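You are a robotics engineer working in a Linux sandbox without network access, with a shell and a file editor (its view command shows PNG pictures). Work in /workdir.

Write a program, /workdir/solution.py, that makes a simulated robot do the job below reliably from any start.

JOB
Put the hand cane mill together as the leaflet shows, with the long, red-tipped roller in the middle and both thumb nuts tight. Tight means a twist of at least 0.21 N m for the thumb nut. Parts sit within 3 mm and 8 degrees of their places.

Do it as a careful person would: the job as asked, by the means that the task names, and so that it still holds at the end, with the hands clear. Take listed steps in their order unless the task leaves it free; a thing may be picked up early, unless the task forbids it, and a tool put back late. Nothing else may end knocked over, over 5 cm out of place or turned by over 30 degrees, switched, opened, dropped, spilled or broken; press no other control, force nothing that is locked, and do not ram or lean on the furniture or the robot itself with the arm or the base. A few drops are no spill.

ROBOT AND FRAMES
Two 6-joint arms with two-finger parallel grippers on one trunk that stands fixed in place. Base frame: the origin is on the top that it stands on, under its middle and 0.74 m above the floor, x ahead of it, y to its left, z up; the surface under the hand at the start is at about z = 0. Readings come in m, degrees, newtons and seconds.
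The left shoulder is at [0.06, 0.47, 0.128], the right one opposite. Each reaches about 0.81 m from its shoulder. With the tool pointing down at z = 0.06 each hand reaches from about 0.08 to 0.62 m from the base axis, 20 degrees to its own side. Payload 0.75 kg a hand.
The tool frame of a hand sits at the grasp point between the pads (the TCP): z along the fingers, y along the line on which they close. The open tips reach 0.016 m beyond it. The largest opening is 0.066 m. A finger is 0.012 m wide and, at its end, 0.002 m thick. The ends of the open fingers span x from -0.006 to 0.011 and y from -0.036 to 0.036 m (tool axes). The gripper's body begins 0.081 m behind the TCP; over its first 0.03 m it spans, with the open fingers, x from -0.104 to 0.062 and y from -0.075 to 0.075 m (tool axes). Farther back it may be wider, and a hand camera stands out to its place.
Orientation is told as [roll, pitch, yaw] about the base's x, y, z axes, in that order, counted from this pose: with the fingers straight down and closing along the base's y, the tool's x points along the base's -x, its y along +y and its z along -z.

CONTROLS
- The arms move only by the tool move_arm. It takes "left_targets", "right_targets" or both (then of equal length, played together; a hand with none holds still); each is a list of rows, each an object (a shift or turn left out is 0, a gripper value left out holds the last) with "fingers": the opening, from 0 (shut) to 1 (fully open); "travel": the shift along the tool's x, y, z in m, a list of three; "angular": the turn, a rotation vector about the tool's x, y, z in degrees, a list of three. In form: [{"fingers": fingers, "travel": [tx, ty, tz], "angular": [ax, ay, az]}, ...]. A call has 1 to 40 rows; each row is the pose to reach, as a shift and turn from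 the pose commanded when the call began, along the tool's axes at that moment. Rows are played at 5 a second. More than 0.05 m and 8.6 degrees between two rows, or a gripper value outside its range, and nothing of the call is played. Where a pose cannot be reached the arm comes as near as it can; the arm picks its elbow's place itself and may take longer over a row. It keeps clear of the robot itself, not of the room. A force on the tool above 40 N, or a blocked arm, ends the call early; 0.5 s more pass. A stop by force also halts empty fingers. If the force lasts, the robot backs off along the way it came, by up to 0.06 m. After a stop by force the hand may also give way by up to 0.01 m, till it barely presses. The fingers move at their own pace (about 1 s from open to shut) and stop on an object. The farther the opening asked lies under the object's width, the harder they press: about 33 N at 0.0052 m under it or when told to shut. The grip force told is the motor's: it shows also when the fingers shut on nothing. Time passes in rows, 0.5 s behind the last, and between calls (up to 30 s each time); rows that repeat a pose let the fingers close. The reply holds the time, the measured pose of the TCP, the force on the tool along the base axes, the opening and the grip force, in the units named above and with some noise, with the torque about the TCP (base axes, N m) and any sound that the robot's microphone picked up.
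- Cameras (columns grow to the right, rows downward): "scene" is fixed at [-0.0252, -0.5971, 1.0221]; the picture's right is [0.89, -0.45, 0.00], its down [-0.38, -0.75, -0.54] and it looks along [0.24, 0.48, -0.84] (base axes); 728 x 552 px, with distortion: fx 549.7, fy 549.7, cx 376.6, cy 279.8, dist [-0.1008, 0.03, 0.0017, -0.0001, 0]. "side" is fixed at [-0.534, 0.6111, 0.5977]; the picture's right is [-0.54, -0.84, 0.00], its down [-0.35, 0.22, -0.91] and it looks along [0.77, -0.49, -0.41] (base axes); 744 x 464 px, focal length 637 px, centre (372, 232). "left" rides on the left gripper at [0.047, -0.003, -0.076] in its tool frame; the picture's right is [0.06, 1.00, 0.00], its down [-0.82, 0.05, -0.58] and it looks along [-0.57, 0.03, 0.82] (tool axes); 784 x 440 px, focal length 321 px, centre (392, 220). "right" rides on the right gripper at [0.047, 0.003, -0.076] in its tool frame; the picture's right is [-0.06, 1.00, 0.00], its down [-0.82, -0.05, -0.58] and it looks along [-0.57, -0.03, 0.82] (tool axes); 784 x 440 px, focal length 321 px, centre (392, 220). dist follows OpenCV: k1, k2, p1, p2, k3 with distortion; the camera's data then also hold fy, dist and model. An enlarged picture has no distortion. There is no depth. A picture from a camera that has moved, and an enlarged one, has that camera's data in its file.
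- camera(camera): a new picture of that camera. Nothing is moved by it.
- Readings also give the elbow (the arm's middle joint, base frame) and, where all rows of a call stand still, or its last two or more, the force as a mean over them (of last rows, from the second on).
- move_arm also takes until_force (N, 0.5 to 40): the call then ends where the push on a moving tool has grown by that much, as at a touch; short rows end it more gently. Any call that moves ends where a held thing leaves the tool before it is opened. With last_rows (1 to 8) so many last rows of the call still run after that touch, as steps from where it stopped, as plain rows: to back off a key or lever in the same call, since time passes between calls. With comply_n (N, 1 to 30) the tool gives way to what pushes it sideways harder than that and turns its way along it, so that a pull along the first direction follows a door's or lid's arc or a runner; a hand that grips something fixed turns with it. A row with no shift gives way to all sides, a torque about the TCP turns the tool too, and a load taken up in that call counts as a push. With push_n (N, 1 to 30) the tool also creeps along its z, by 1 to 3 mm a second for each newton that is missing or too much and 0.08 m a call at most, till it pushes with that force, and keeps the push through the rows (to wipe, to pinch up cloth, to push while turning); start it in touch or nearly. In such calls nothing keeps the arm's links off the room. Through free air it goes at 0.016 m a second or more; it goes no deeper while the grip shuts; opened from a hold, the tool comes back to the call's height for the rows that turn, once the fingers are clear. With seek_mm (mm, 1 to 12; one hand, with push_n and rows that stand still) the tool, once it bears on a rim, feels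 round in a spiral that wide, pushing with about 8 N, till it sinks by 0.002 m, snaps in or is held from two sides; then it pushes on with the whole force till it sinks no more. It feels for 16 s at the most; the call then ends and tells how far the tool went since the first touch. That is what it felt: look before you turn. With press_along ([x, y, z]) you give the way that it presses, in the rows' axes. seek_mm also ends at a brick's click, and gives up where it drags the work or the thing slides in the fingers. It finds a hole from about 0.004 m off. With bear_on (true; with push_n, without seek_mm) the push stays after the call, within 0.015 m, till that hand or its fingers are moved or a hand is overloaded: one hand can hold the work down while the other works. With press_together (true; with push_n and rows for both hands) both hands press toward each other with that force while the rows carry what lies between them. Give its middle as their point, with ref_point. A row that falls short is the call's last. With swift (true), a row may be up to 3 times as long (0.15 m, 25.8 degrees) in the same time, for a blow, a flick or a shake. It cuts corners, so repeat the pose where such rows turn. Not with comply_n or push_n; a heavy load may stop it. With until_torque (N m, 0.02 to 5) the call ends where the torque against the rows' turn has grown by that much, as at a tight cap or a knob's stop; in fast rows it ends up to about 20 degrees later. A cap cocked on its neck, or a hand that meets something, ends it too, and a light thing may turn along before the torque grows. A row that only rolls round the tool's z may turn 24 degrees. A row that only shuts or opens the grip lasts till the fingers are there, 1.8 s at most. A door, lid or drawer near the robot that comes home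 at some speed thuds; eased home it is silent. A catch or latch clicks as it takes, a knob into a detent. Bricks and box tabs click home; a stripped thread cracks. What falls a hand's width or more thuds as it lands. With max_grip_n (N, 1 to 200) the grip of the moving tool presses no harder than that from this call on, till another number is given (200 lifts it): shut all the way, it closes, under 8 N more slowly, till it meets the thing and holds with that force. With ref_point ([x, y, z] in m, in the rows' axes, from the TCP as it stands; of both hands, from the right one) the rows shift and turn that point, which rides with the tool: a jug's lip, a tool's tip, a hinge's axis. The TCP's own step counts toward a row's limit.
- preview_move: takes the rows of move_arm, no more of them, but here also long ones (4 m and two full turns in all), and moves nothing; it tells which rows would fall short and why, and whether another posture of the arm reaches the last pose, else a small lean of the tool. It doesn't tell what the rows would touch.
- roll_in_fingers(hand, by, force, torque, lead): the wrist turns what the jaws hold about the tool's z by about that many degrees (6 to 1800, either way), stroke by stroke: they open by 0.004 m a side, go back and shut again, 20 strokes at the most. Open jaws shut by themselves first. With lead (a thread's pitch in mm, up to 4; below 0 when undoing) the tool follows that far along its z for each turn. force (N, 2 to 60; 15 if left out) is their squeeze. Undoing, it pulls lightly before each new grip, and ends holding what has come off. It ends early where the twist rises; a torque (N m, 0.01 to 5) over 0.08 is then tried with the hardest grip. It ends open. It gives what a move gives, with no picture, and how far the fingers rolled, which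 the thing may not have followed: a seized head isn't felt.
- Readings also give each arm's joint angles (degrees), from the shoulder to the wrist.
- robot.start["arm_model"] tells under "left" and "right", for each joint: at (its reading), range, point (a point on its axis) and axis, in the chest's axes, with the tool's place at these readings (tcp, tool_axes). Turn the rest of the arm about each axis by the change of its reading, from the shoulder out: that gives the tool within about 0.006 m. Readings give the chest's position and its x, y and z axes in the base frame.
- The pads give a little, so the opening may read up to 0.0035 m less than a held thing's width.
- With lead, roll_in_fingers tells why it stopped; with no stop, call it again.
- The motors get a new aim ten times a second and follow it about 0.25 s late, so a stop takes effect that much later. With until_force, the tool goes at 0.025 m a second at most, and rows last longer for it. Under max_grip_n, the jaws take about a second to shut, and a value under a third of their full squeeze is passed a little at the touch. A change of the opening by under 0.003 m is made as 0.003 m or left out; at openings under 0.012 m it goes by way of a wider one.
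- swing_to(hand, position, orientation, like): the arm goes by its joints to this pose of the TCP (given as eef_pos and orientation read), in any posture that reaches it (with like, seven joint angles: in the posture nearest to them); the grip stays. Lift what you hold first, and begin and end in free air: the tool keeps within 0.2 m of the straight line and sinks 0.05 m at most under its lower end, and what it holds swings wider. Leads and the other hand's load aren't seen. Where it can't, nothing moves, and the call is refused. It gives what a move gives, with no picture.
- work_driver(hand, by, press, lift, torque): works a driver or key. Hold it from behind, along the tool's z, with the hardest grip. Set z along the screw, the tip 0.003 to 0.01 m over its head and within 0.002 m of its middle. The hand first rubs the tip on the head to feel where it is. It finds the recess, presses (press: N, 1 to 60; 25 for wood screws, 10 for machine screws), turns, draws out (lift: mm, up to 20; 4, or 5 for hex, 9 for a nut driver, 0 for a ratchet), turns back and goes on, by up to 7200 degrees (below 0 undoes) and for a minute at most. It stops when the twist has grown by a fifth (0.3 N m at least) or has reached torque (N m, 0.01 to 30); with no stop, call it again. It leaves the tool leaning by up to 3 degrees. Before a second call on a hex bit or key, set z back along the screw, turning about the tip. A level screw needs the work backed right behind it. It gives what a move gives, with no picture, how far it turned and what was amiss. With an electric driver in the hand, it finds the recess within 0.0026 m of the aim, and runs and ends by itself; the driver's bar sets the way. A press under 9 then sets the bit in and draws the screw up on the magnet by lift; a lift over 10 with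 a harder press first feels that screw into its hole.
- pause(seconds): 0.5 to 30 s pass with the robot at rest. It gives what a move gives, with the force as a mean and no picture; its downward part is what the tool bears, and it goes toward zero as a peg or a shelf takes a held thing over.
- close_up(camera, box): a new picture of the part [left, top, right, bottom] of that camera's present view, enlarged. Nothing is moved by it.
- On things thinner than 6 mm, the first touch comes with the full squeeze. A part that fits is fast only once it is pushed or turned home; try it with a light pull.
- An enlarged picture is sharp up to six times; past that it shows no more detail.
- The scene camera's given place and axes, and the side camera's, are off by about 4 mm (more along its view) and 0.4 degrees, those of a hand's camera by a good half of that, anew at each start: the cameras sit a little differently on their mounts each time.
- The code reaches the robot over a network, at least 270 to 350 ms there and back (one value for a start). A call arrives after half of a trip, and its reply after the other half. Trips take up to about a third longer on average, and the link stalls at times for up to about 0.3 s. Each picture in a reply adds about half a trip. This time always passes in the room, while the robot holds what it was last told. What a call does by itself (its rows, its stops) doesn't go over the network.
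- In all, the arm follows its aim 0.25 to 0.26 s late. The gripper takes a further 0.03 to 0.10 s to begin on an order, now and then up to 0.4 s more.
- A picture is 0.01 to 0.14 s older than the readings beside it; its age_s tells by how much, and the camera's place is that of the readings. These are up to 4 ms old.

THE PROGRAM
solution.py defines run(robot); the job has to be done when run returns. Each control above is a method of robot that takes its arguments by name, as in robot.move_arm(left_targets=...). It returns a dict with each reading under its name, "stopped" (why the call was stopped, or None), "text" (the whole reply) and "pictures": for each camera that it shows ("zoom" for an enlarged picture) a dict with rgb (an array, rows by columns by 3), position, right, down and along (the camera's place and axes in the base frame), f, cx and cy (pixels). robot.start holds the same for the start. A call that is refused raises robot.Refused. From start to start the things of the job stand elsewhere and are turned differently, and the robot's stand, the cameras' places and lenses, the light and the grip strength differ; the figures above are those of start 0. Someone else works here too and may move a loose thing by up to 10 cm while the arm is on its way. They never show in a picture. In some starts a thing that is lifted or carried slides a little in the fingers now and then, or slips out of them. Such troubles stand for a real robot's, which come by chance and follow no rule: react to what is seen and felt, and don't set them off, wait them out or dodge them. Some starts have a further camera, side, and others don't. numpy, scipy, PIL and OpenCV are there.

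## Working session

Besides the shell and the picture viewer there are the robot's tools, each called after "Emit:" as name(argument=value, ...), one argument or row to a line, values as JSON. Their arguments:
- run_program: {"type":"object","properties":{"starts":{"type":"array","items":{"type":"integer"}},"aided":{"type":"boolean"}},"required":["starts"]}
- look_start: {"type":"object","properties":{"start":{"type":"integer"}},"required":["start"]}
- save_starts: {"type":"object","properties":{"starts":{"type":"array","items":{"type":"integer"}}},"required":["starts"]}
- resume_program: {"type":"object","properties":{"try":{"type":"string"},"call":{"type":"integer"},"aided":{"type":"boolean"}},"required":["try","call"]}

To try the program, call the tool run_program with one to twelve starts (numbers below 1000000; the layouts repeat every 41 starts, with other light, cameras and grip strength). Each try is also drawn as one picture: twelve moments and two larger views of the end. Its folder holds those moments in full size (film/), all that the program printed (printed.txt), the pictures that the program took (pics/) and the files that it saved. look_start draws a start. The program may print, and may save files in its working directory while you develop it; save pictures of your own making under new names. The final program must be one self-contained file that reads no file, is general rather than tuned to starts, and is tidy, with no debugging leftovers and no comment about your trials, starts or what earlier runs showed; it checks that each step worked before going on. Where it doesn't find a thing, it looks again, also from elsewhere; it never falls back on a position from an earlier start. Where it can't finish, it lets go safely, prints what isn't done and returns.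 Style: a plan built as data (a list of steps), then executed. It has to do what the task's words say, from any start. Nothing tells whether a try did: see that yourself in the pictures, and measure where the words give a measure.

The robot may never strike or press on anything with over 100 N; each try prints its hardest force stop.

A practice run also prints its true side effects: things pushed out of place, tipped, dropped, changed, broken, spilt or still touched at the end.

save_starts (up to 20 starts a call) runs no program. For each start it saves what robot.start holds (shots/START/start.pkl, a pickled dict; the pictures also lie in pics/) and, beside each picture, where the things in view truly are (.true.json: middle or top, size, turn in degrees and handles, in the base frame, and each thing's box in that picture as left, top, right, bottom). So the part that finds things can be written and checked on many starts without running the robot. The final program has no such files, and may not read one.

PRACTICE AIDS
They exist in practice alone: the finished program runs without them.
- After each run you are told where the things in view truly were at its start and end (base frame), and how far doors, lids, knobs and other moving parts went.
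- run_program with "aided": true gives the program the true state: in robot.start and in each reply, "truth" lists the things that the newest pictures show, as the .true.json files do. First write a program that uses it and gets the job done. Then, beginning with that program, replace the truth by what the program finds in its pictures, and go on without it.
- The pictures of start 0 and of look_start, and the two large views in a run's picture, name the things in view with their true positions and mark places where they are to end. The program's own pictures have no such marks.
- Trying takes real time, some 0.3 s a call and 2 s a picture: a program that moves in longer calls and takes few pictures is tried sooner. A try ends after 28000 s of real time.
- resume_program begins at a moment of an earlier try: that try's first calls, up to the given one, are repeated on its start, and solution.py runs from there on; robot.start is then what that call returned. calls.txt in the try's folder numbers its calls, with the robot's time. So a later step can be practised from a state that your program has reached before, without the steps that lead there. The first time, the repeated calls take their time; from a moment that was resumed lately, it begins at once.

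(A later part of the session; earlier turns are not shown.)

```bash
cd /workdir && cat src/1_frames.py src/2_shapes.py
```

```text
"""Puts the hand cane mill together.

The parts are found by matching edge models to the pictures.  The same matches calibrate the
arms, whose readings are off by degrees.  The job is the list PLAN; each of its steps picks a
part up (handing it on by way of the table where one grip will not do), fits it and checks it.

Lengths are in mm and angles in degrees.  A pose is a 4 x 4 matrix; a twist is a small change of
pose, a shift followed by a rotation vector in radians.
"""
import functools
import itertools
import math
from dataclasses import dataclass

import cv2
import numpy as np
from scipy.linalg import block_diag
from scipy.spatial import ConvexHull
from scipy.spatial.transform import Rotation

X, Y, Z = 0, 1, 2
RANDOM = np.random.default_rng(0)


class Trouble(Exception):
    """Something went otherwise than planned; the step may be tried again."""


# ---------------------------------------------------------------- poses

def shift(x=0, y=0, z=0):
    offset = np.stack(np.broadcast_arrays(x, y, z), -1)
    pose = np.tile(np.eye(4), offset.shape[:-1] + (1, 1))
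    pose[..., :3, 3] = offset
    return pose


def spin(axis, degrees):
    angle = np.radians(degrees)
    pose = np.tile(np.eye(4), np.shape(angle) + (1, 1))
    i, j = (axis + 1) % 3, (axis + 2) % 3
    pose[..., i, i] = pose[..., j, j] = np.cos(angle)
    pose[..., j, i], pose[..., i, j] = np.sin(angle), -np.sin(angle)
    return pose


inverse = np.linalg.inv
IDENTITY = np.eye(4)
DOWNWARD = spin(Y, 180)


def apply(pose, points):
    return np.asarray(points) @ np.swapaxes(pose[..., :3, :3], -1, -2) + pose[..., None, :3, 3]


def nudge(pose, twist):
    moved = pose.copy()
    moved[:3, :3] = cv2.Rodrigues(np.asarray(twist[3:], float))[0] @ pose[:3, :3]
    moved[:3, 3] += twist[:3]
    return moved


def twist_from(start, end):
    turn = Rotation.from_matrix(end[:3, :3] @ start[:3, :3].T)
    return np.r_[end[:3, 3] - start[:3, 3], turn.as_rotvec()]


def spread(mm, degrees):
    """Standard deviations of a twist."""
    return np.r_[np.broadcast_to(mm, 3), np.radians(np.broadcast_to(degrees, 3))]


def lean(pose, axis=Z):
    """Angle between an axis of the pose and the vertical."""
    return np.degrees(np.arccos(np.clip(pose[..., Z, axis], -1, 1)))


def distance(a, b):
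    return np.linalg.norm(np.subtract(a, b), axis=-1)
# ---------------------------------------------------------------- shapes

EDGE_STEP = 0.75


def circle(radius, count, at=(0, 0), phase=0):
    angle = np.radians(phase + np.arange(count) * 360 / count)
    return np.c_[np.cos(angle), np.sin(angle)] * np.reshape(radius, (-1, 1)) + at


def rectangle(x0, x1, y0, y1):
    return np.array([[x0, y0], [x1, y0], [x1, y1], [x0, y1]], float)


class Shape:
    """The edges that a thing shows in pictures, and the convex solids that it fills."""

    def __init__(self):
        self.marks = np.zeros((0, 7))   # point, direction and weight of each bit of edge
        self.walls = []                 # upright cylinders, whose outline depends on the view
        self.solids = []

    def line(self, a, b, weight=1):
        self.marks = np.r_[self.marks, self.stroke(a, b, weight)]
        return self

    @staticmethod
    def stroke(a, b, weight):
        along = np.subtract(b, a)
        length = np.linalg.norm(along)
        count = max(1, round(length / EDGE_STEP))
        points = a + np.outer((np.arange(count) + 0.5) / count, along)
        return np.c_[points, np.tile([*along / length, weight], (count, 1))]

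    def loop(self, corners, z, weight=1):
        for a, b in zip(corners, np.roll(corners, -1, 0)):
            self.line([*a, z], [*b, z], weight)
        return self

    def ring(self, radius, z, at=(0, 0), weight=1):
        return self.loop(circle(radius, round(2 * np.pi * radius / EDGE_STEP), at), z, weight)

    def hull(self, points):
        self.solids.append(ConvexHull(points))
        return self

    def prism(self, corners, z0, z1):
        return self.hull([[*corner, z] for corner in corners for z in (z0, z1)])

    def drum(self, radius, z0, z1, at=(0, 0), weight=1):
        if weight:
            self.walls.append((np.array(at), radius, z0, z1, weight))
        return self.prism(circle(radius, 16, at), z0, z1)

    def edges(self, eye):
        marks = [self.marks]
        for at, radius, z0, z1, weight in self.walls:
            x, y = eye[:2] - at
            if math.hypot(x, y) > 1.15 * radius:
                for side in (1, -1):
                    angle = math.atan2(y, x) + side * math.acos(radius / math.hypot(x, y))
                    foot = at + radius * np.array([math.cos(angle), math.sin(angle)])
                    marks.append(self.stroke([*foot, z0], [*foot, z1], weight))
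        return np.concatenate(marks)

    def planes(self):
        return [np.unique(solid.equations.round(6), axis=0) for solid in self.solids]

    def corners(self):
        return np.concatenate([solid.points for solid in self.solids])

    def middle(self):
        return (self.corners.min(0) + self.corners.max(0)) / 2

    def radius(self):
        return distance(self.corners, self.middle).max()

    @functools.cache
    def skin(self, spacing):
        """Points all over the surface."""
        points = []
        for solid in self.solids:
            for a, b, c in solid.points[solid.simplices]:
                count = int(2 * max(distance(a, b), distance(a, c)) / spacing) + 2
                u, v = np.mgrid[0:1:count * 1j, 0:1:count * 1j].reshape(2, -1, 1)
                points.append((a + u * (b - a) + v * (c - a))[(u + v)[:, 0] < 1.001])
        points = np.concatenate(points)
        chosen = np.unique(np.round(points / spacing), axis=0, return_index=True)[1]
        return np.r_[self.corners, points[chosen]]


def pierce(planes, origins, directions):
    """Where rays enter and leave a convex solid; they miss it if they leave first."""
    outside = origins @ planes[:, :3].T + planes[:, 3] + 0.05
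    rate = directions @ planes[:, :3].T
    rate = np.where(np.abs(rate) < 1e-9, 1e-9, rate)
    crossing = -outside / rate
    return (np.where(rate < 0, crossing, -np.inf).max(-1),
            np.where(rate > 0, crossing, np.inf).min(-1))


PITCH, STUD_Y, STUD_TOP = 49.5, 105, 139.3
BEARING_TOP, ROLLER_SEAT, TUBE_SEAT, PLATE_SEAT, PLATE_TOP = 36, 21, 30, 109, 121
BUSH_SEAT, GEAR_SEAT, CRANK_SEAT = 109, 127, 149
SHORT_ROLLER, LONG_ROLLER = 128.5, 149.5


def add_flange(shape, top, at=(0, 0)):
    shape.ring(15, top, at).ring(8.65, top, at).ring(7.3, top - 1.3, at, 0.5)
    return shape.ring(15, top - 6, at, 0.5).drum(15, top - 6, top - 1.4, at)


def base_shape():
    shape = Shape()
    for y in (-PITCH, 0, PITCH):
        add_flange(shape, BEARING_TOP, (0, y)).ring(21, 30, (0, y), 0.7).drum(21, 16, 30, (0, y), 0.5)
    for side in (-1, 1):
        stud = (0, side * STUD_Y)
        shape.ring(15, 29.8, stud, 0.7).drum(15, 16, 29.8, stud, 0.5).ring(3.15, STUD_TOP, stud)
        shape.drum(4, 30, 119, stud).drum(4, 119, STUD_TOP - 1, stud, 0).ring(4.65, 10.6, (0, side * 147.2))
        tab = [[x, side * y, 7.7] for x, y in ((-11.7, 137), (-11.7, 156.8), (11.7, 156.8), (11.7, 137))]
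        for a, b in zip(tab, tab[1:]):
            shape.line(a, b, 0.3)
        shape.prism(rectangle(-11.7, 11.7, side * 134, side * 156.8), 0, 7.7)
        shape.prism(rectangle(-54.5, 54.5, side * 129.5, side * 134.5), 0, 26.4)
        shape.prism(rectangle(side * 49.5, side * 54.5, -134.5, 134.5), 0, 26.4)
    tray = rectangle(-54.5, 54.5, -134.5, 134.5)
    shape.loop(tray, 26.4, 0.3).loop(tray, 1, 0.2).loop(rectangle(-49.5, 49.5, -129.5, 129.5), 26.4, 0.2)
    return shape.prism(tray, 0, 16).prism(rectangle(-74, -48, -16, 16), 8, 27)


def roller_shape(length):
    shape = Shape().drum(7, 0, 15).ring(7, 1, weight=0.5)
    shape.drum(23.85, 16.3, 83.5).ring(23.4, 16.3).ring(22.8, 84.3)
    shape.drum(7, 84, 104.5).ring(7, 84.3, weight=0.5).ring(7, 105, weight=0.5)
    hexagon = circle(6.5, 6, phase=30)
    shape.loop(circle(4.85, 6, phase=30), length, 2).loop(hexagon, length - 1.5, 2)
    for corner in hexagon:
        shape.line([*corner, 106], [*corner, length - 1.5])
    return shape.prism(hexagon, 104, length - 1.5)


def tube_shape():
    shape = Shape().drum(10, 1.2, 77.8)
    for z, inward in ((0, 1), (79, -1)):
        shape.ring(10, z).ring(5.7, z).ring(4.45, z + inward, weight=0.5)
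    return shape


def plate_shape():
    shape, outline = Shape(), rectangle(-125, 125, -25, 25)
    for z in (0, 12):
        shape.loop(outline, z, 0.6)
        for x, radius in ((-STUD_Y, 4.8), (-PITCH, 10.85), (0, 10.85), (PITCH, 10.85), (STUD_Y, 4.8)):
            shape.ring(radius, z, (x, 0), 1.5)
    return shape.prism(outline, 0, 12)


def nut_shape():
    shape, lobes = Shape(), np.cos(np.arange(64) * np.pi / 4)
    for z in (0, 17):
        shape.loop(circle(15 - 0.9 * lobes, 64), z).ring(4.6, z, weight=0.4)
    return shape.drum(14.1, 0, 17, weight=0).prism(circle(15.9, 8, phase=22.5), 3, 14)


def bush_shape():
    shape = add_flange(Shape(), 18).drum(10, 1.4, 12)
    return shape.ring(10, 0.7, weight=0.7).ring(8.5, 0, weight=0.7).ring(10, 12, weight=0.5)


def gear_shape():
    teeth = np.stack([circle(radius, 24, phase=phase) for radius, phase in
                      ((22.8, -5.2), (25.1, -1.9), (25.1, 1.9), (22.8, 5.2))], 1).reshape(-1, 2)
    shape, bore = Shape(), circle(6.8, 6, phase=30)
    shape.loop(teeth, 12, 0.5).loop(teeth, 0, 0.3).loop(bore, 22, 3).loop(bore, 0, 3)
    shape.ring(13.45, 22).ring(13.45, 12, weight=0.5).drum(13.45, 12, 22)
    return shape.drum(23.5, 0, 12, weight=0)


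def crank_shape():
    shape, knob = Shape(), (105, 0)
    shape.ring(15, 18).ring(15, 0, weight=0.5).drum(15, 0, 18).loop(circle(6.9, 6, phase=30), 18)
    shape.ring(12.85, 15.5, knob).ring(12.85, 0, knob, 0.5).drum(12.85, 0, 15.5, knob)
    shape.drum(11.4, 26, 61, knob).drum(9, 15.5, 73, knob, 0)
    for y in (-8.5, 8.5):
        shape.line([15, y, 14.3], [92, y, 14.3]).line([15, y, 2.2], [92, y, 2.2], 0.5)
    return shape.prism(rectangle(10, 95, -8.5, 8.5), 2.2, 14.3)


def block_shape():
    outline = rectangle(-165, 165, -35, 35)
    shape = Shape().loop(outline, 21.7).loop(outline, 0, 0.3).prism(outline, 0, 21.7)
    return shape.drum(4, 21, 40, (90, 0), 0).drum(4, 21, 40, (140, 0), 0)


def leaflet_shape():
    board = [[-210, -96, 1], [210, -96, 1], [210, 62, 265], [-210, 62, 265]]
    shape = Shape().hull(board + [[x, 96, 0] for x in (-210, 210)])
    for a, b in zip(board, board[1:] + board[:1]):
        shape.line(a, b)
    return shape


def finger_shape():
    """In the tool's axes, with its pad at y = 0."""
    outline = ((6.5, 0, 16), (6.5, 2.5, 16), (29, 0, -45), (29, 24, -48), (24, 0, -81), (24, 29, -70))
    return Shape().hull([[side * x, y, z] for side in (1, -1) for x, y, z in outline])


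def palm_shape():
    shape = Shape().prism(rectangle(-28, 28, -76, 76), -104, -78)
    shape.prism(rectangle(33, 63, -12, 12), -100, -68)
    return shape.prism(rectangle(-105, -25, -24, 24), -160, -96).drum(38, -230, -104, weight=0)


def stand_shape():
    """The robot's trunk and the feet of its arms, in the base frame."""
    shape = Shape().hull([[*corner, z] for z, x in ((0, 0), (130, 0), (700, -150))
                          for corner in circle(50, 12, (x, 0))])
    for y in (-470, 470):
        shape.drum(112, 0, 14, (60, y), 0).drum(78, 0, 170, (60, y), 0)
        shape.prism(rectangle(-160, 0, y - 75, y + 75), 0, 65)
    return shape


FINGER, PALM, STAND = finger_shape(), palm_shape(), stand_shape()
WALL = Shape().prism(rectangle(0, 120, -1300, 1300), 0, 1500)


def finger_poses(gap):
    return [turn @ shift(y=gap / 2) for turn in (IDENTITY, spin(Z, 180))]


@functools.cache
def hand_skin(gap, spacing):
    fingers = [apply(pose, FINGER.skin(spacing * 0.7)) for pose in finger_poses(gap)]
    return np.concatenate(fingers + [PALM.skin(spacing * 1.5)])


# ---------------------------------------------------------------- kinds of things

@dataclass(frozen=True, eq=False)
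class Grip:
    pose: np.ndarray    # of the tool, in the part's frame
    width: float
    cost: float


def grips(point, width, depth, angles, turns=(0,), cost=0):
    """Pinches of a point, `depth` short of the fingertips, from several angles off the z axis."""
    return [Grip(shift(*point) @ spin(Z, turn) @ spin(Y, angle) @ DOWNWARD @ shift(z=depth - 16), width, cost)
            for turn in turns for angle in sorted({*angles, *(-a for a in angles)})]


@dataclass(frozen=True, eq=False)
class Kind:
    name: str
    shape: Shape
    rests: tuple = (IDENTITY,)  # the ways in which it can lie on the table, upright first
    grips: tuple = ()
    turns: int = 1              # it fits in so many evenly spaced turns about its z axis
    looks: int = 1              # it looks the same in so many
    easy_tilt: float = 20       # a tilt of the tool that is as bad as one more handing on


def resting(shape, *angles):
    """Poses of a shape on the table, leaning by these angles, its middle over the origin."""
    poses = []
    for angle in angles:
        pose = spin(Y, angle) @ shift(*-shape.middle)
        poses.append(shift(z=-apply(pose, shape.corners)[:, Z].min()) @ pose)
    return tuple(poses)


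SLIGHT, MODERATE, STEEP = (0, 7, 14, 21), (0, 7, 14, 21, 29, 37, 45), (45, 60, 75, 90, 105, 120, 135)
ALL_ROUND = MODERATE + STEEP + (150, 165, 179)


def roller_kind(name, length):
    shape = roller_shape(length)
    holds = grips((0, 0, 98), 14, 8, MODERATE) + grips((0, 0, 53), 48, 12, STEEP, cost=0.3)
    return Kind(name, shape, (IDENTITY, *resting(shape, 90)), holds, 24, 6, 30)


def part_kind(name, shape, leans, *details):
    return Kind(name, shape, (IDENTITY, *resting(shape, *leans)), *details)


BASE = Kind('base', base_shape(), looks=2)
BLOCK = Kind('draining block', block_shape(), looks=2)
LEAFLET = Kind('leaflet', leaflet_shape())
SHORT, LONG = roller_kind('short roller', SHORT_ROLLER), roller_kind('long roller', LONG_ROLLER)
TUBE = part_kind('spacer tube', tube_shape(), (90,),
                 grips((0, 0, 64), 20, 8, MODERATE) + grips((0, 0, 42), 20, 6, STEEP, cost=0.3), 24, 0, 30)
PLATE = part_kind('bridge plate', plate_shape(), (), grips((0, 0, 7.5), 50, 5, MODERATE), 2, 2, 25)
NUT = part_kind('thumb nut', nut_shape(), (90, 180), grips((0, 0, 9), 30, 5, ALL_ROUND, (0,)), 8, 8)
BUSH = part_kind('bronze bush', bush_shape(), (69, 180), grips((0, 0, 14.5), 30, 4.5, ALL_ROUND), 24, 0)
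GEAR = part_kind('gear', gear_shape(), (90, 180),
                 grips((0, 0, 18), 27, 3.5, SLIGHT, (0, 15, 30, 45))
                 + grips((0, 0, 8), 50, 4, ALL_ROUND[3:], (0, 30), cost=0.3), 6, 6)
CRANK = part_kind('crank', crank_shape(), (), grips((38, 0, 9), 17, 5.5, MODERATE, (0, 180)), 1, 1, 30)
```

```bash
cd /workdir && cat src/3_vision.py src/4_arms.py src/5_world.py
```

```text
# ---------------------------------------------------------------- matching shapes to pictures

class Picture:
    """A picture without distortion, and the edges in it."""

    def __init__(self, data):
        self.rgb, self.focal = data['rgb'], data['f']
        self.centre = np.array([data['cx'], data['cy']]) - 0.5
        self.size = np.array(self.rgb.shape[1::-1])
        u, _, v = np.linalg.svd(np.column_stack([data['right'], data['down'], data['along']]))
        self.read_pose = shift(*np.multiply(data['position'], 1000))
        self.read_pose[:3, :3] = u @ v
        if data.get('dist') is not None:
            matrix = np.array([[self.focal, 0, self.centre[0]],
                               [0, data.get('fy', self.focal), self.centre[1]], [0, 0, 1]])
            self.rgb = cv2.undistort(self.rgb, matrix, np.array(data['dist']))
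        level = cv2.GaussianBlur(20 * np.sqrt(self.rgb.astype(np.float32) + 8), (0, 0), 1)
        self.slope_x = cv2.Scharr(level, -1, 1, 0, scale=1 / 32)
        self.slope_y = cv2.Scharr(level, -1, 0, 1, scale=1 / 32)
        xx, yy, xy = (cv2.transform(a * b, np.ones((1, 3))) for a, b in (
            (self.slope_x, self.slope_x), (self.slope_y, self.slope_y), (self.slope_x, self.slope_y)))
        self.noise = max(0.5, math.sqrt(np.median((xx + yy)[::4, ::4])))
        self.fields = {1: np.dstack([xx - yy, 2 * xy]) / (xx + yy + 9 * self.noise ** 2)[..., None]}

    def pixels(self, points):
        """Where points, given in the camera's frame, appear."""
        return self.centre + self.focal * points[..., :2] / np.maximum(points[..., 2:], 1e-3)

    def shows(self, points, border=3):
        pixels = self.pixels(points)
        return (points[..., Z] > 20) & ((pixels > border) & (pixels < self.size - 1 - border)).all(-1)

    def field(self, blur):
        """Edge directions as vectors at twice their angle, smeared over `blur` pixels."""
        if blur not in self.fields:
            smeared = cv2.GaussianBlur(self.fields[1], (0, 0), 0.9 * blur) * (0.6 * blur)
            self.fields[blur] = smeared / np.sqrt(1 + smeared[..., :1] ** 2 + smeared[..., 1:] ** 2)
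        return self.fields[blur]

    def snap(self, pixels, normals, reach):
        """How far along each normal the likeliest edge lies, and how clear it is."""
        steps = np.arange(-int(2 * reach + 2), int(2 * reach + 2) + 0.1, 0.5)
        tangents = normals[:, ::-1] * (1, -1)
        probes = pixels[:, None] + steps[:, None] * normals[:, None]
        x, y = (sum(sample(slope, probes + aside * tangents[:, None]) for aside in (-1.5, 0, 1.5)) / 3
                for slope in (self.slope_x, self.slope_y))
        across, along = (np.linalg.norm(x * way[:, :1, None] + y * way[:, 1:, None], axis=2)
                         for way in (normals, tangents))
        inner = across[:, 1:-1]
        strength = np.maximum(inner - 1.5 * along[:, 1:-1] - 0.3 * self.noise, 0)
        clarity = (inner >= across[:, :-2]) * (inner > across[:, 2:]) * strength / (strength + 2 * self.noise)
        row, best = np.arange(len(pixels)), np.argmax(clarity * np.exp(-0.5 * (steps[1:-1] / reach) ** 2), 1)
        a, b, c = (across[row, best + i] for i in range(3))
        return steps[best + 1] + 0.25 * np.clip((a - c) / np.minimum(a - 2 * b + c, -1e-6), -1, 1), clarity[row, best]


def sample(image, pixels):
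    return cv2.remap(image, np.ascontiguousarray(pixels, np.float32), None, cv2.INTER_LINEAR)


def doubled(normals):
    x, y = normals[..., 0], normals[..., 1]
    return np.stack([x * x - y * y, 2 * x * y], -1)


def hidden(points, things):
    """Which points lie behind one of the (shape, pose) pairs; all is in the camera's frame."""
    lengths = np.linalg.norm(points, axis=1)
    covered = np.zeros(len(points), bool)
    for shape, pose in things:
        middle = apply(pose, shape.middle)[0]
        near = np.flatnonzero(~covered & (middle @ middle - (points @ middle / lengths) ** 2 < shape.radius ** 2))
        if len(near):
            back = inverse(pose)
            rays = points[near] @ back[:3, :3].T
            for planes in shape.planes:
                enter, leave = pierce(planes, back[:3, 3], rays)
                covered[near] |= (np.minimum(leave, 1) - np.maximum(enter, 0)) * lengths[near] > 0.3
    return covered


class Outline:
    """The edges of a shape that should show in a picture, if it has about the given pose."""

    def __init__(self, picture, shape, pose, blockers, count):
        marks = shape.edges(inverse(pose)[:3, 3])
        points = apply(pose, marks[:, :3])
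        ends = apply(pose, marks[:, :3] + EDGE_STEP * marks[:, 3:6])
        lengths = distance(picture.pixels(points), picture.pixels(ends)) * picture.shows(points)
        self.spacing = max(2.5, lengths.sum() / count / 2)
        tally = np.floor(np.cumsum(np.minimum(lengths / self.spacing, 1)) + 1e-6)
        chosen = np.flatnonzero(np.diff(tally, prepend=0) > 0)
        self.marks = marks[chosen[~hidden(points[chosen], [(shape, pose), *blockers])]]
        self.picture, self.weights = picture, self.marks[:, 6]
        self.length = self.weights.sum() * self.spacing

    def project(self, pose):
        """Pixels and normals of the edges, and how the pixels move with a twist of the pose."""
        points = apply(pose, self.marks[:, :3])
        pixels = self.picture.pixels(points)
        tangents = self.picture.pixels(points + 0.01 * self.marks[:, 3:6] @ pose[:3, :3].T) - pixels
        normals = tangents[:, ::-1] * (-1, 1) / (np.linalg.norm(tangents, axis=1, keepdims=True) + 1e-12)
        rates = np.concatenate([np.tile(np.eye(2), (len(points), 1, 1)),
                                -points[:, :2, None] / points[:, 2:, None]], 2)
        rates *= self.picture.focal / points[:, 2:, None]
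        return pixels, normals, np.concatenate([rates, np.cross((points - pose[:3, 3])[:, None], rates)], 2)

    def search(self, pose, root):
        """The best few guesses, coarse to fine; a guess g stands for the twist root @ g."""
        pixels, normals, rates = self.project(pose)
        rates = rates @ root
        across = np.einsum('ni,nik->nk', normals, rates)
        metric = across.T @ across / len(pixels) + 1e-9 * np.eye(6)
        if np.trace(metric) < 1:
            return np.zeros((1, 6))
        wanted = (doubled(normals) * self.weights[:, None] / self.weights.sum()).astype(np.float32).ravel()
        rates, pixels = rates.reshape(-1, 6).T.astype(np.float32), pixels.astype(np.float32).ravel()
        coarsest = int(2 ** np.clip(round(math.log2(np.trace(metric) / 16) / 2), 0, 3))
        count = 4 * np.prod(np.sqrt(1 + 16 * np.linalg.eigvalsh(metric) / coarsest ** 2))
        guesses = np.r_[np.zeros((1, 6)), 1.2 * RANDOM.normal(size=(int(np.clip(count, 300, 12000)), 6))]
        for blur in [b for b in (8, 8, 4, 4, 2, 2, 1, 1) if b <= coarsest]:
            probes = (guesses.astype(np.float32) @ rates + pixels).reshape(len(guesses), -1, 2)
            scores = sample(self.picture.field(blur), probes).reshape(len(guesses), -1) @ wanted
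            leaders = guesses[np.argsort(ODDNESS * (guesses ** 2).sum(1) - scores)[:150]]
            best = leaders[thinned(leaders @ np.linalg.cholesky(metric), 1.2 * blur, 12)]
            jitter = np.linalg.cholesky(inverse(4 * np.eye(6) + 4 * metric / blur ** 2))
            children = np.repeat(best, 900 // len(best), 0)
            guesses = np.r_[best, children + RANDOM.normal(size=children.shape) @ jitter.T]
        return best[:3]

    def refine(self, pose, root, guess, reaches):
        """Least squares on the nearest edges; gives the guess, its information and its support."""
        coarse = max(1, self.picture.focal / np.median(apply(pose, self.marks[:, :3])[:, Z]) / 6)
        for reach in coarse * np.array(reaches):
            pixels, normals, rates = self.project(nudge(pose, root @ guess))
            rates = np.einsum('ni,nik->nk', normals, rates)
            offsets, clarity = self.picture.snap(pixels, normals, reach)
            found = self.weights * clarity * np.clip(1 - (offsets / reach / 2) ** 2, 0, 1) ** 2
            weighted = rates.T * found * min(1, self.spacing / 5) * (reaches[-1] / reach) ** 2
            information = weighted @ rates
            guess = guess + np.linalg.solve(root.T @ information @ root + np.eye(6),
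                                            root.T @ weighted @ offsets - guess)
        return guess, information, found.sum() / self.weights.sum()


ODDNESS = 0.004     # support that a match forfeits per squared standard deviation


def thinned(points, apart, count):
    """Indices of the first points that keep their distance from all earlier ones."""
    free, chosen = np.ones(len(points), bool), []
    while free.any() and len(chosen) < count:
        chosen.append(free.argmax())
        free &= distance(points, points[chosen[-1]]) > apart
    return chosen


@dataclass
class Match:
    pose: np.ndarray            # in the camera's frame
    information: np.ndarray
    support: float              # share of the expected edges that are there
    surprise: float             # standard deviations from what was expected
    length: float               # pixels of expected edge

    @property
    def merit(self):
        return self.support - ODDNESS * self.surprise ** 2


def match(picture, shape, pose, covariance, blockers):
    """Fits a shape that is expected at a pose in the camera's frame; None if it is out of sight."""
    root = np.linalg.cholesky(covariance + 1e-10 * np.eye(6))
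    outline = Outline(picture, shape, pose, blockers, 160)
    if len(outline.marks) < 12:
        return None
    fits = [outline.refine(pose, root, guess, (1.5, 1, 0.8)) for guess in outline.search(pose, root)]
    guess = max(fits, key=lambda fit: fit[2] - ODDNESS * fit[0] @ fit[0])[0]
    outline = Outline(picture, shape, nudge(pose, root @ guess), blockers, 320)
    if len(outline.marks) < 12:
        return None
    guess, information, support = outline.refine(pose, root, guess, (1.5, 1.2, 1, 0.8, 0.8))
    return Match(nudge(pose, root @ guess), information, support, np.linalg.norm(guess), outline.length)
# ---------------------------------------------------------------- cameras and arms

class Camera:
    """A fixed camera; `errors` says how far it sits from where it is said to be."""
    doubt = spread(5, 0.5)

    def __init__(self, robot, name):
        self.robot, self.name = robot, name
        self.errors = np.zeros(len(self.doubt))

    def picture(self, box=None):
        if box is None:
            return Picture(self.robot.camera(camera=self.name)['pictures'][self.name])
        return Picture(self.robot.close_up(camera=self.name, box=[float(v) for v in box])['pictures']['zoom'])

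    def view(self, picture, change=0):
        """The pose from which a picture was truly taken."""
        return nudge(picture.read_pose, self.errors + change)

    def view_rates(self, picture):
        view = self.view(picture)
        return np.column_stack([twist_from(view, self.view(picture, change)) / 1e-5
                                for change in 1e-5 * np.eye(len(self.errors))])

    def blockers(self):
        """What always stands in its way, in its own frame."""
        return []

    def correct(self, change):
        self.errors = self.errors + change


UPPER_ARM, CROOK, FOREARM, HAND = math.hypot(60, 300), math.degrees(math.atan2(60, 300)), 300, 200
FULL_GAP = 66
JOINT_LOW, JOINT_HIGH = np.array([-64, -98, 27, -120, 12, -169]), np.array([75.5, 66, 168, 120, 123, 169])
JOINT_EASE = np.array([4, 10, 22, 40, 15, 8])       # so near a limit a posture counts as strained
JOINT_LEVER = np.array([8, 8, 5, 3.5, 3.5, 1.3])    # mm that the hand moves per degree


class Arm(Camera):
    """An arm and its camera.  Its errors are joint offsets and twists of its foot and its camera."""
    doubt = np.r_[1.2, 0.5, 0.6, 3.5, 1.2, 3.5, spread((4, 4, 1), 0.35), spread(2.5, 0.25)]

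    def __init__(self, robot, name):
        super().__init__(robot, name)
        self.side = -1 if name == 'left' else 1
        self.shoulder = shift(60, -470 * self.side, 128)
        self.lag = np.zeros(6)      # what the joints trail by, beyond sag and friction
        self.aim = None             # the commanded pose, to which rows are relative
        self.astray = True          # whether that pose is known only roughly
        self.load = None
        self.note(robot.start)
        self.lens = inverse(self.read_pose) @ Picture(robot.start['pictures'][name]).read_pose

    def links(self, joints):
        """Poses of the elbow, the wrist and the tool, seen from the shoulder."""
        q = np.moveaxis(joints, -1, 0)
        elbow = spin(Z, self.side * q[0]) @ spin(Y, q[1]) @ shift(60, 0, 300) @ spin(Y, q[2] - 90)
        wrist = elbow @ shift(FOREARM) @ spin(X, self.side * q[3]) @ spin(Y, q[4]) @ spin(X, self.side * q[5])
        return elbow, wrist, wrist @ shift(HAND) @ spin(Y, 90)

    def solve(self, tool):
        """Joints for tool poses seen from the shoulder; not a number where out of reach."""
        x, y, z = np.moveaxis(tool[..., :3, 3] - HAND * tool[..., :3, Z], -1, 0)
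        span = np.sqrt(x * x + y * y + z * z)
        with np.errstate(invalid='ignore'):
            rise = np.arccos((UPPER_ARM ** 2 + span ** 2 - FOREARM ** 2) / (2 * UPPER_ARM * span))
            bend = np.arccos((UPPER_ARM ** 2 + FOREARM ** 2 - span ** 2) / (2 * UPPER_ARM * FOREARM))
        waist = np.degrees(np.arctan2(y, x))
        shoulder = np.degrees(np.arctan2(np.hypot(x, y), z) - rise) - CROOK
        elbow = 180 + CROOK - np.degrees(bend)
        rest = spin(Y, 90 - shoulder - elbow) @ spin(Z, -waist) @ tool @ spin(Y, -90)
        return np.stack([self.side * waist, shoulder, elbow,
                         self.side * np.degrees(np.arctan2(rest[..., 1, 0], -rest[..., 2, 0])),
                         np.degrees(np.arccos(np.clip(rest[..., 0, 0], -1, 1))),
                         self.side * np.degrees(np.arctan2(rest[..., 0, 1], rest[..., 0, 2]))], -1)

    @property
    def foot(self):
        return nudge(self.shoulder, self.errors[6:12])

    @property
    def mount(self):
        return nudge(self.lens, self.errors[12:])

    def pose_at(self, joints):
        """Where the tool truly is when the joints read so."""
        return self.foot @ self.links(joints + self.errors[:6])[-1]

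    def joints_for(self, tool):
        return self.solve(inverse(self.foot) @ tool) - self.errors[:6]

    @property
    def pose(self):
        return self.pose_at(self.joints)

    def view(self, picture, change=0):
        errors = self.errors + change
        joints = self.solve(inverse(self.shoulder) @ picture.read_pose @ inverse(self.lens))
        tool = nudge(self.shoulder, errors[6:12]) @ self.links(joints + errors[:6])[-1]
        return tool @ nudge(self.lens, errors[12:])

    def blockers(self):
        tool = inverse(self.mount)
        held = [(self.load.kind.shape, tool @ self.load.in_hand)] if self.load else []
        return [(FINGER, tool @ pose) for pose in finger_poses(self.gap)] + held

    @staticmethod
    def strain(joints):
        """0 for an easy posture, more near the limits and infinite beyond them."""
        slack = np.minimum(joints - JOINT_LOW, JOINT_HIGH - joints) / JOINT_EASE
        return np.where((slack > 0).all(-1), (np.clip(1 - slack, 0, 1) ** 2).sum(-1), np.inf)

    def note(self, reply):
        roll, pitch, yaw = reply[self.name + '_orientation']
        place = shift(*np.multiply(reply[self.name + '_eef_pos'], 1000))
        self.read_pose = place @ spin(Z, yaw) @ spin(Y, pitch) @ spin(X, roll) @ DOWNWARD
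        self.joints = self.solve(inverse(self.shoulder) @ self.read_pose)
        self.gap = 1000 * reply[self.name + '_finger_gap']
        return reply

    def lose_aim(self):
        self.aim, self.astray = self.read_pose, True

    def swing(self, joints):
        """Goes to a posture by the robot's own means, after which the commanded pose is known."""
        aim = self.shoulder @ self.links(joints)[-1]
        angles = Rotation.from_matrix((aim @ DOWNWARD)[:3, :3]).as_euler('xyz', degrees=True)
        reply = self.note(self.robot.swing_to(hand=self.name, position=(aim[:3, 3] / 1000).tolist(),
                                              orientation=angles.tolist(), like=np.insert(joints, 2, 0).tolist()))
        self.aim, self.astray = aim, False
        self.check(reply)

    def check(self, reply):
        if reply['stopped'] or 'out of reach' in reply['text']:
            self.lose_aim()
            raise Trouble(f"{self.name} arm stopped: {reply['stopped'] or 'out of reach'}")

    def send(self, aims, **settings):
        rows = []
        for aim in aims:
            twist = twist_from(IDENTITY, inverse(self.aim) @ aim)
            rows.append(dict(travel=(twist[:3] / 1000).tolist(), angular=np.degrees(twist[3:]).tolist(), **settings))
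        reply = self.note(self.robot.move_arm(**{self.name + '_targets': rows}))
        self.aim = aims[-1]
        self.check(reply)

    def set_gap(self, gap):
        self.send([self.aim] * 2, fingers=float(np.clip(gap / FULL_GAP, 0, 1)))

    def play(self, path, heading, learn=True):
        """Runs through postures, leading each joint by its sag and its friction."""
        sag = 0.0036 * (np.linalg.norm(self.links(path)[1][:, :2, 3], axis=1, keepdims=True) - 80)
        centre = path - self.lag - sag * (0, 1, 0, 0, 0, 0) - (0, 0, 0.45, 0, 0, 0)
        friction = (0.15, 0.55, 0.5, 0.15, 0.15, 0.1) + sag * (0, 0.4, 0, 0, 0, 0)
        way = heading * JOINT_LEVER
        led = centre + friction * np.clip(way / (0.1 * np.abs(way).max() + 1e-9), -1, 1)
        self.send(self.shoulder @ self.links(np.r_[led, led[[-1, -1]], centre[-1:]])[-1])
        if learn:
            self.lag = self.lag + 0.4 * np.clip(self.joints - path[-1], -1.5, 1.5)

    def travel(self, joints):
        """A smooth move, straight in the joints."""
        start, change = self.joints, joints - self.joints
        poses = self.pose_at(start + np.linspace(0, 1, 9)[:, None] * change)
        steps = np.array([twist_from(a, b) for a, b in zip(poses, poses[1:])])
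        rows = 8 * max(np.linalg.norm(steps[:, :3], axis=1).max() / 21,
                       np.degrees(np.linalg.norm(steps[:, 3:], axis=1)).max() / 4.4)
        pieces = int(rows / 33) + 1
        time = np.linspace(0, 1, int(rows / pieces) + 4)[1:, None]
        for piece in range(pieces):
            self.play(start + change * (piece + time * time * (3 - 2 * time)) / pieces, change)

    def glide(self, tool, pace=5, learn=True):
        """A slow move along a straight line, at `pace` mm a row."""
        twist = twist_from(tool, self.pose)
        turn = np.degrees(np.linalg.norm(twist[3:]))
        if turn < 1:
            twist[3:] = 0
        rows = min(36, int(max(np.linalg.norm(twist[:3]) / pace, turn / 2.5)) + 1)
        path = self.joints_for(np.array([nudge(tool, twist * left) for left in np.linspace(1, 0, rows + 1)]))
        if np.isnan(path).any() or np.abs(np.diff(path, axis=0)).max() > 12:
            raise Trouble(f'{self.name} arm cannot move straight there')
        self.play(path[1:], path[-1] - path[0], learn)
# ---------------------------------------------------------------- what is known

ON_TABLE = spread((3, 3, 0.1), (0.1, 0.1, 3))
IN_HAND = spread((2.5, 1, 3), (1.2, 3, 3))     # in the tool's axes
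SEEN = 0.42                                    # support from which a match is believed


class Thing:
    def __init__(self, kind, pose):
        self.kind, self.pose = kind, pose
        self.in_hand = None     # its pose in the tool's frame, while it is held
        self.fitted = False

    def correct(self, change):
        self.pose = nudge(self.pose, change)


class World:
    """A Kalman filter over the errors of arms and cameras and the poses of things."""

    def __init__(self, cameras):
        self.covariance, self.slots, self.things = np.zeros((0, 0)), {}, []
        for camera in cameras:
            self.doubt(camera, camera.doubt)

    def doubt(self, member, deviations):
        """Sets aside how sure the filter was of a camera or thing."""
        if member not in self.slots:
            self.slots[member] = slice(len(self.covariance), len(self.covariance) + len(deviations))
            self.covariance = block_diag(self.covariance, np.eye(len(deviations)))
        slot = self.slots[member]
        self.covariance[slot], self.covariance[:, slot] = 0, 0
        self.covariance[slot, slot] = np.diag(deviations ** 2)

    def add(self, kind, pose, deviations=ON_TABLE):
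        thing = Thing(kind, pose)
        self.things.append(thing)
        self.doubt(thing, deviations)
        return thing

    def of_kind(self, kind):
        return [thing for thing in self.things if thing.kind is kind]

    def solids(self, but=None):
        """The (shape, pose) of all that is not in a hand."""
        return [(STAND, IDENTITY)] + [(thing.kind.shape, thing.pose) for thing in self.things
                                      if thing is not but and thing.in_hand is None]

    def blockers(self, camera, view, but=None):
        back = inverse(view)
        return [(shape, back @ pose) for shape, pose in self.solids(but)] + camera.blockers()

    def expect(self, camera, picture, thing, view_rates):
        """A thing's pose in the camera's frame, its rates of change and its covariance."""
        view = camera.view(picture)
        axes, carry = np.kron(np.eye(2), view[:3, :3].T), np.eye(6)
        carry[:3, 3:] = np.cross(thing.pose[:3, 3] - view[:3, 3], np.eye(3))
        rates = np.zeros((6, len(self.covariance)))
        rates[:, self.slots[camera]], rates[:, self.slots[thing]] = -axes @ carry @ view_rates, axes
        noise = carry @ np.diag(spread(0.15, 0.04) ** 2) @ carry.T + np.diag(spread(0.1, 0.15) ** 2)
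        return inverse(view) @ thing.pose, rates, rates @ self.covariance @ rates.T + axes @ noise @ axes.T

    def observe(self, camera, picture, thing, view_rates, turns=(0,)):
        """Matches a thing, trying these turns about its axis, and learns from a good match."""
        pose, rates, covariance = self.expect(camera, picture, thing, view_rates)
        blockers = self.blockers(camera, camera.view(picture), thing)
        tries = [(match(picture, thing.kind.shape, pose @ spin(Z, turn), covariance, blockers), turn) for turn in turns]
        found, turn = max(tries, key=lambda pair: pair[0].merit if pair[0] else -1)
        if not found or found.support < SEEN or found.surprise > 4.5 or found.length < 50:
            return None
        thing.pose = thing.pose @ spin(Z, turn)
        gain = self.covariance @ rates.T @ inverse(covariance)
        after = inverse(inverse(covariance) + found.information)
        self.covariance = self.covariance - gain @ (covariance - after) @ gain.T
        change = gain @ twist_from(pose @ spin(Z, turn), found.pose)
        for member, slot in self.slots.items():
            member.correct(change[slot])
        return found

    def look(self, camera, target=None, turns=(0,), picture=None):
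        """Takes a picture, learns from the landmarks in it, and gives the match of the target."""
        picture = picture or camera.picture()
        view_rates, back = camera.view_rates(picture), inverse(camera.view(picture))
        slot = self.slots[camera]
        self.covariance[slot, slot] += np.diag((0.005 * camera.doubt) ** 2)
        sizes = {thing: Outline(picture, thing.kind.shape, back @ thing.pose, camera.blockers(), 40).length
                 for thing in self.things
                 if thing.in_hand is None and thing is not target and thing.kind not in (LEAFLET, BLOCK)}
        for thing in sorted(sizes, key=lambda thing: (thing.kind is not BASE, -sizes[thing]))[:6]:
            if sizes[thing] > 80:
                self.observe(camera, picture, thing, view_rates)
        return target and self.observe(camera, picture, target, view_rates, turns)

    def look_at_load(self, arm):
        """Measures how a held part sits in the fingers."""
        picture, part = arm.picture(), arm.load
        axes = np.kron(np.eye(2), arm.mount[:3, :3].T)
        for slack in (1, 3):
            found = match(picture, part.kind.shape, inverse(arm.mount) @ part.in_hand,
                          axes @ np.diag((slack * IN_HAND) ** 2) @ axes.T, arm.blockers()[:2])
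            if found and found.support > SEEN:
                break
        else:
            return None
        part.in_hand = arm.mount @ found.pose
        self.look(arm, picture=picture)
        part.in_hand = arm.mount @ found.pose
        return found
```

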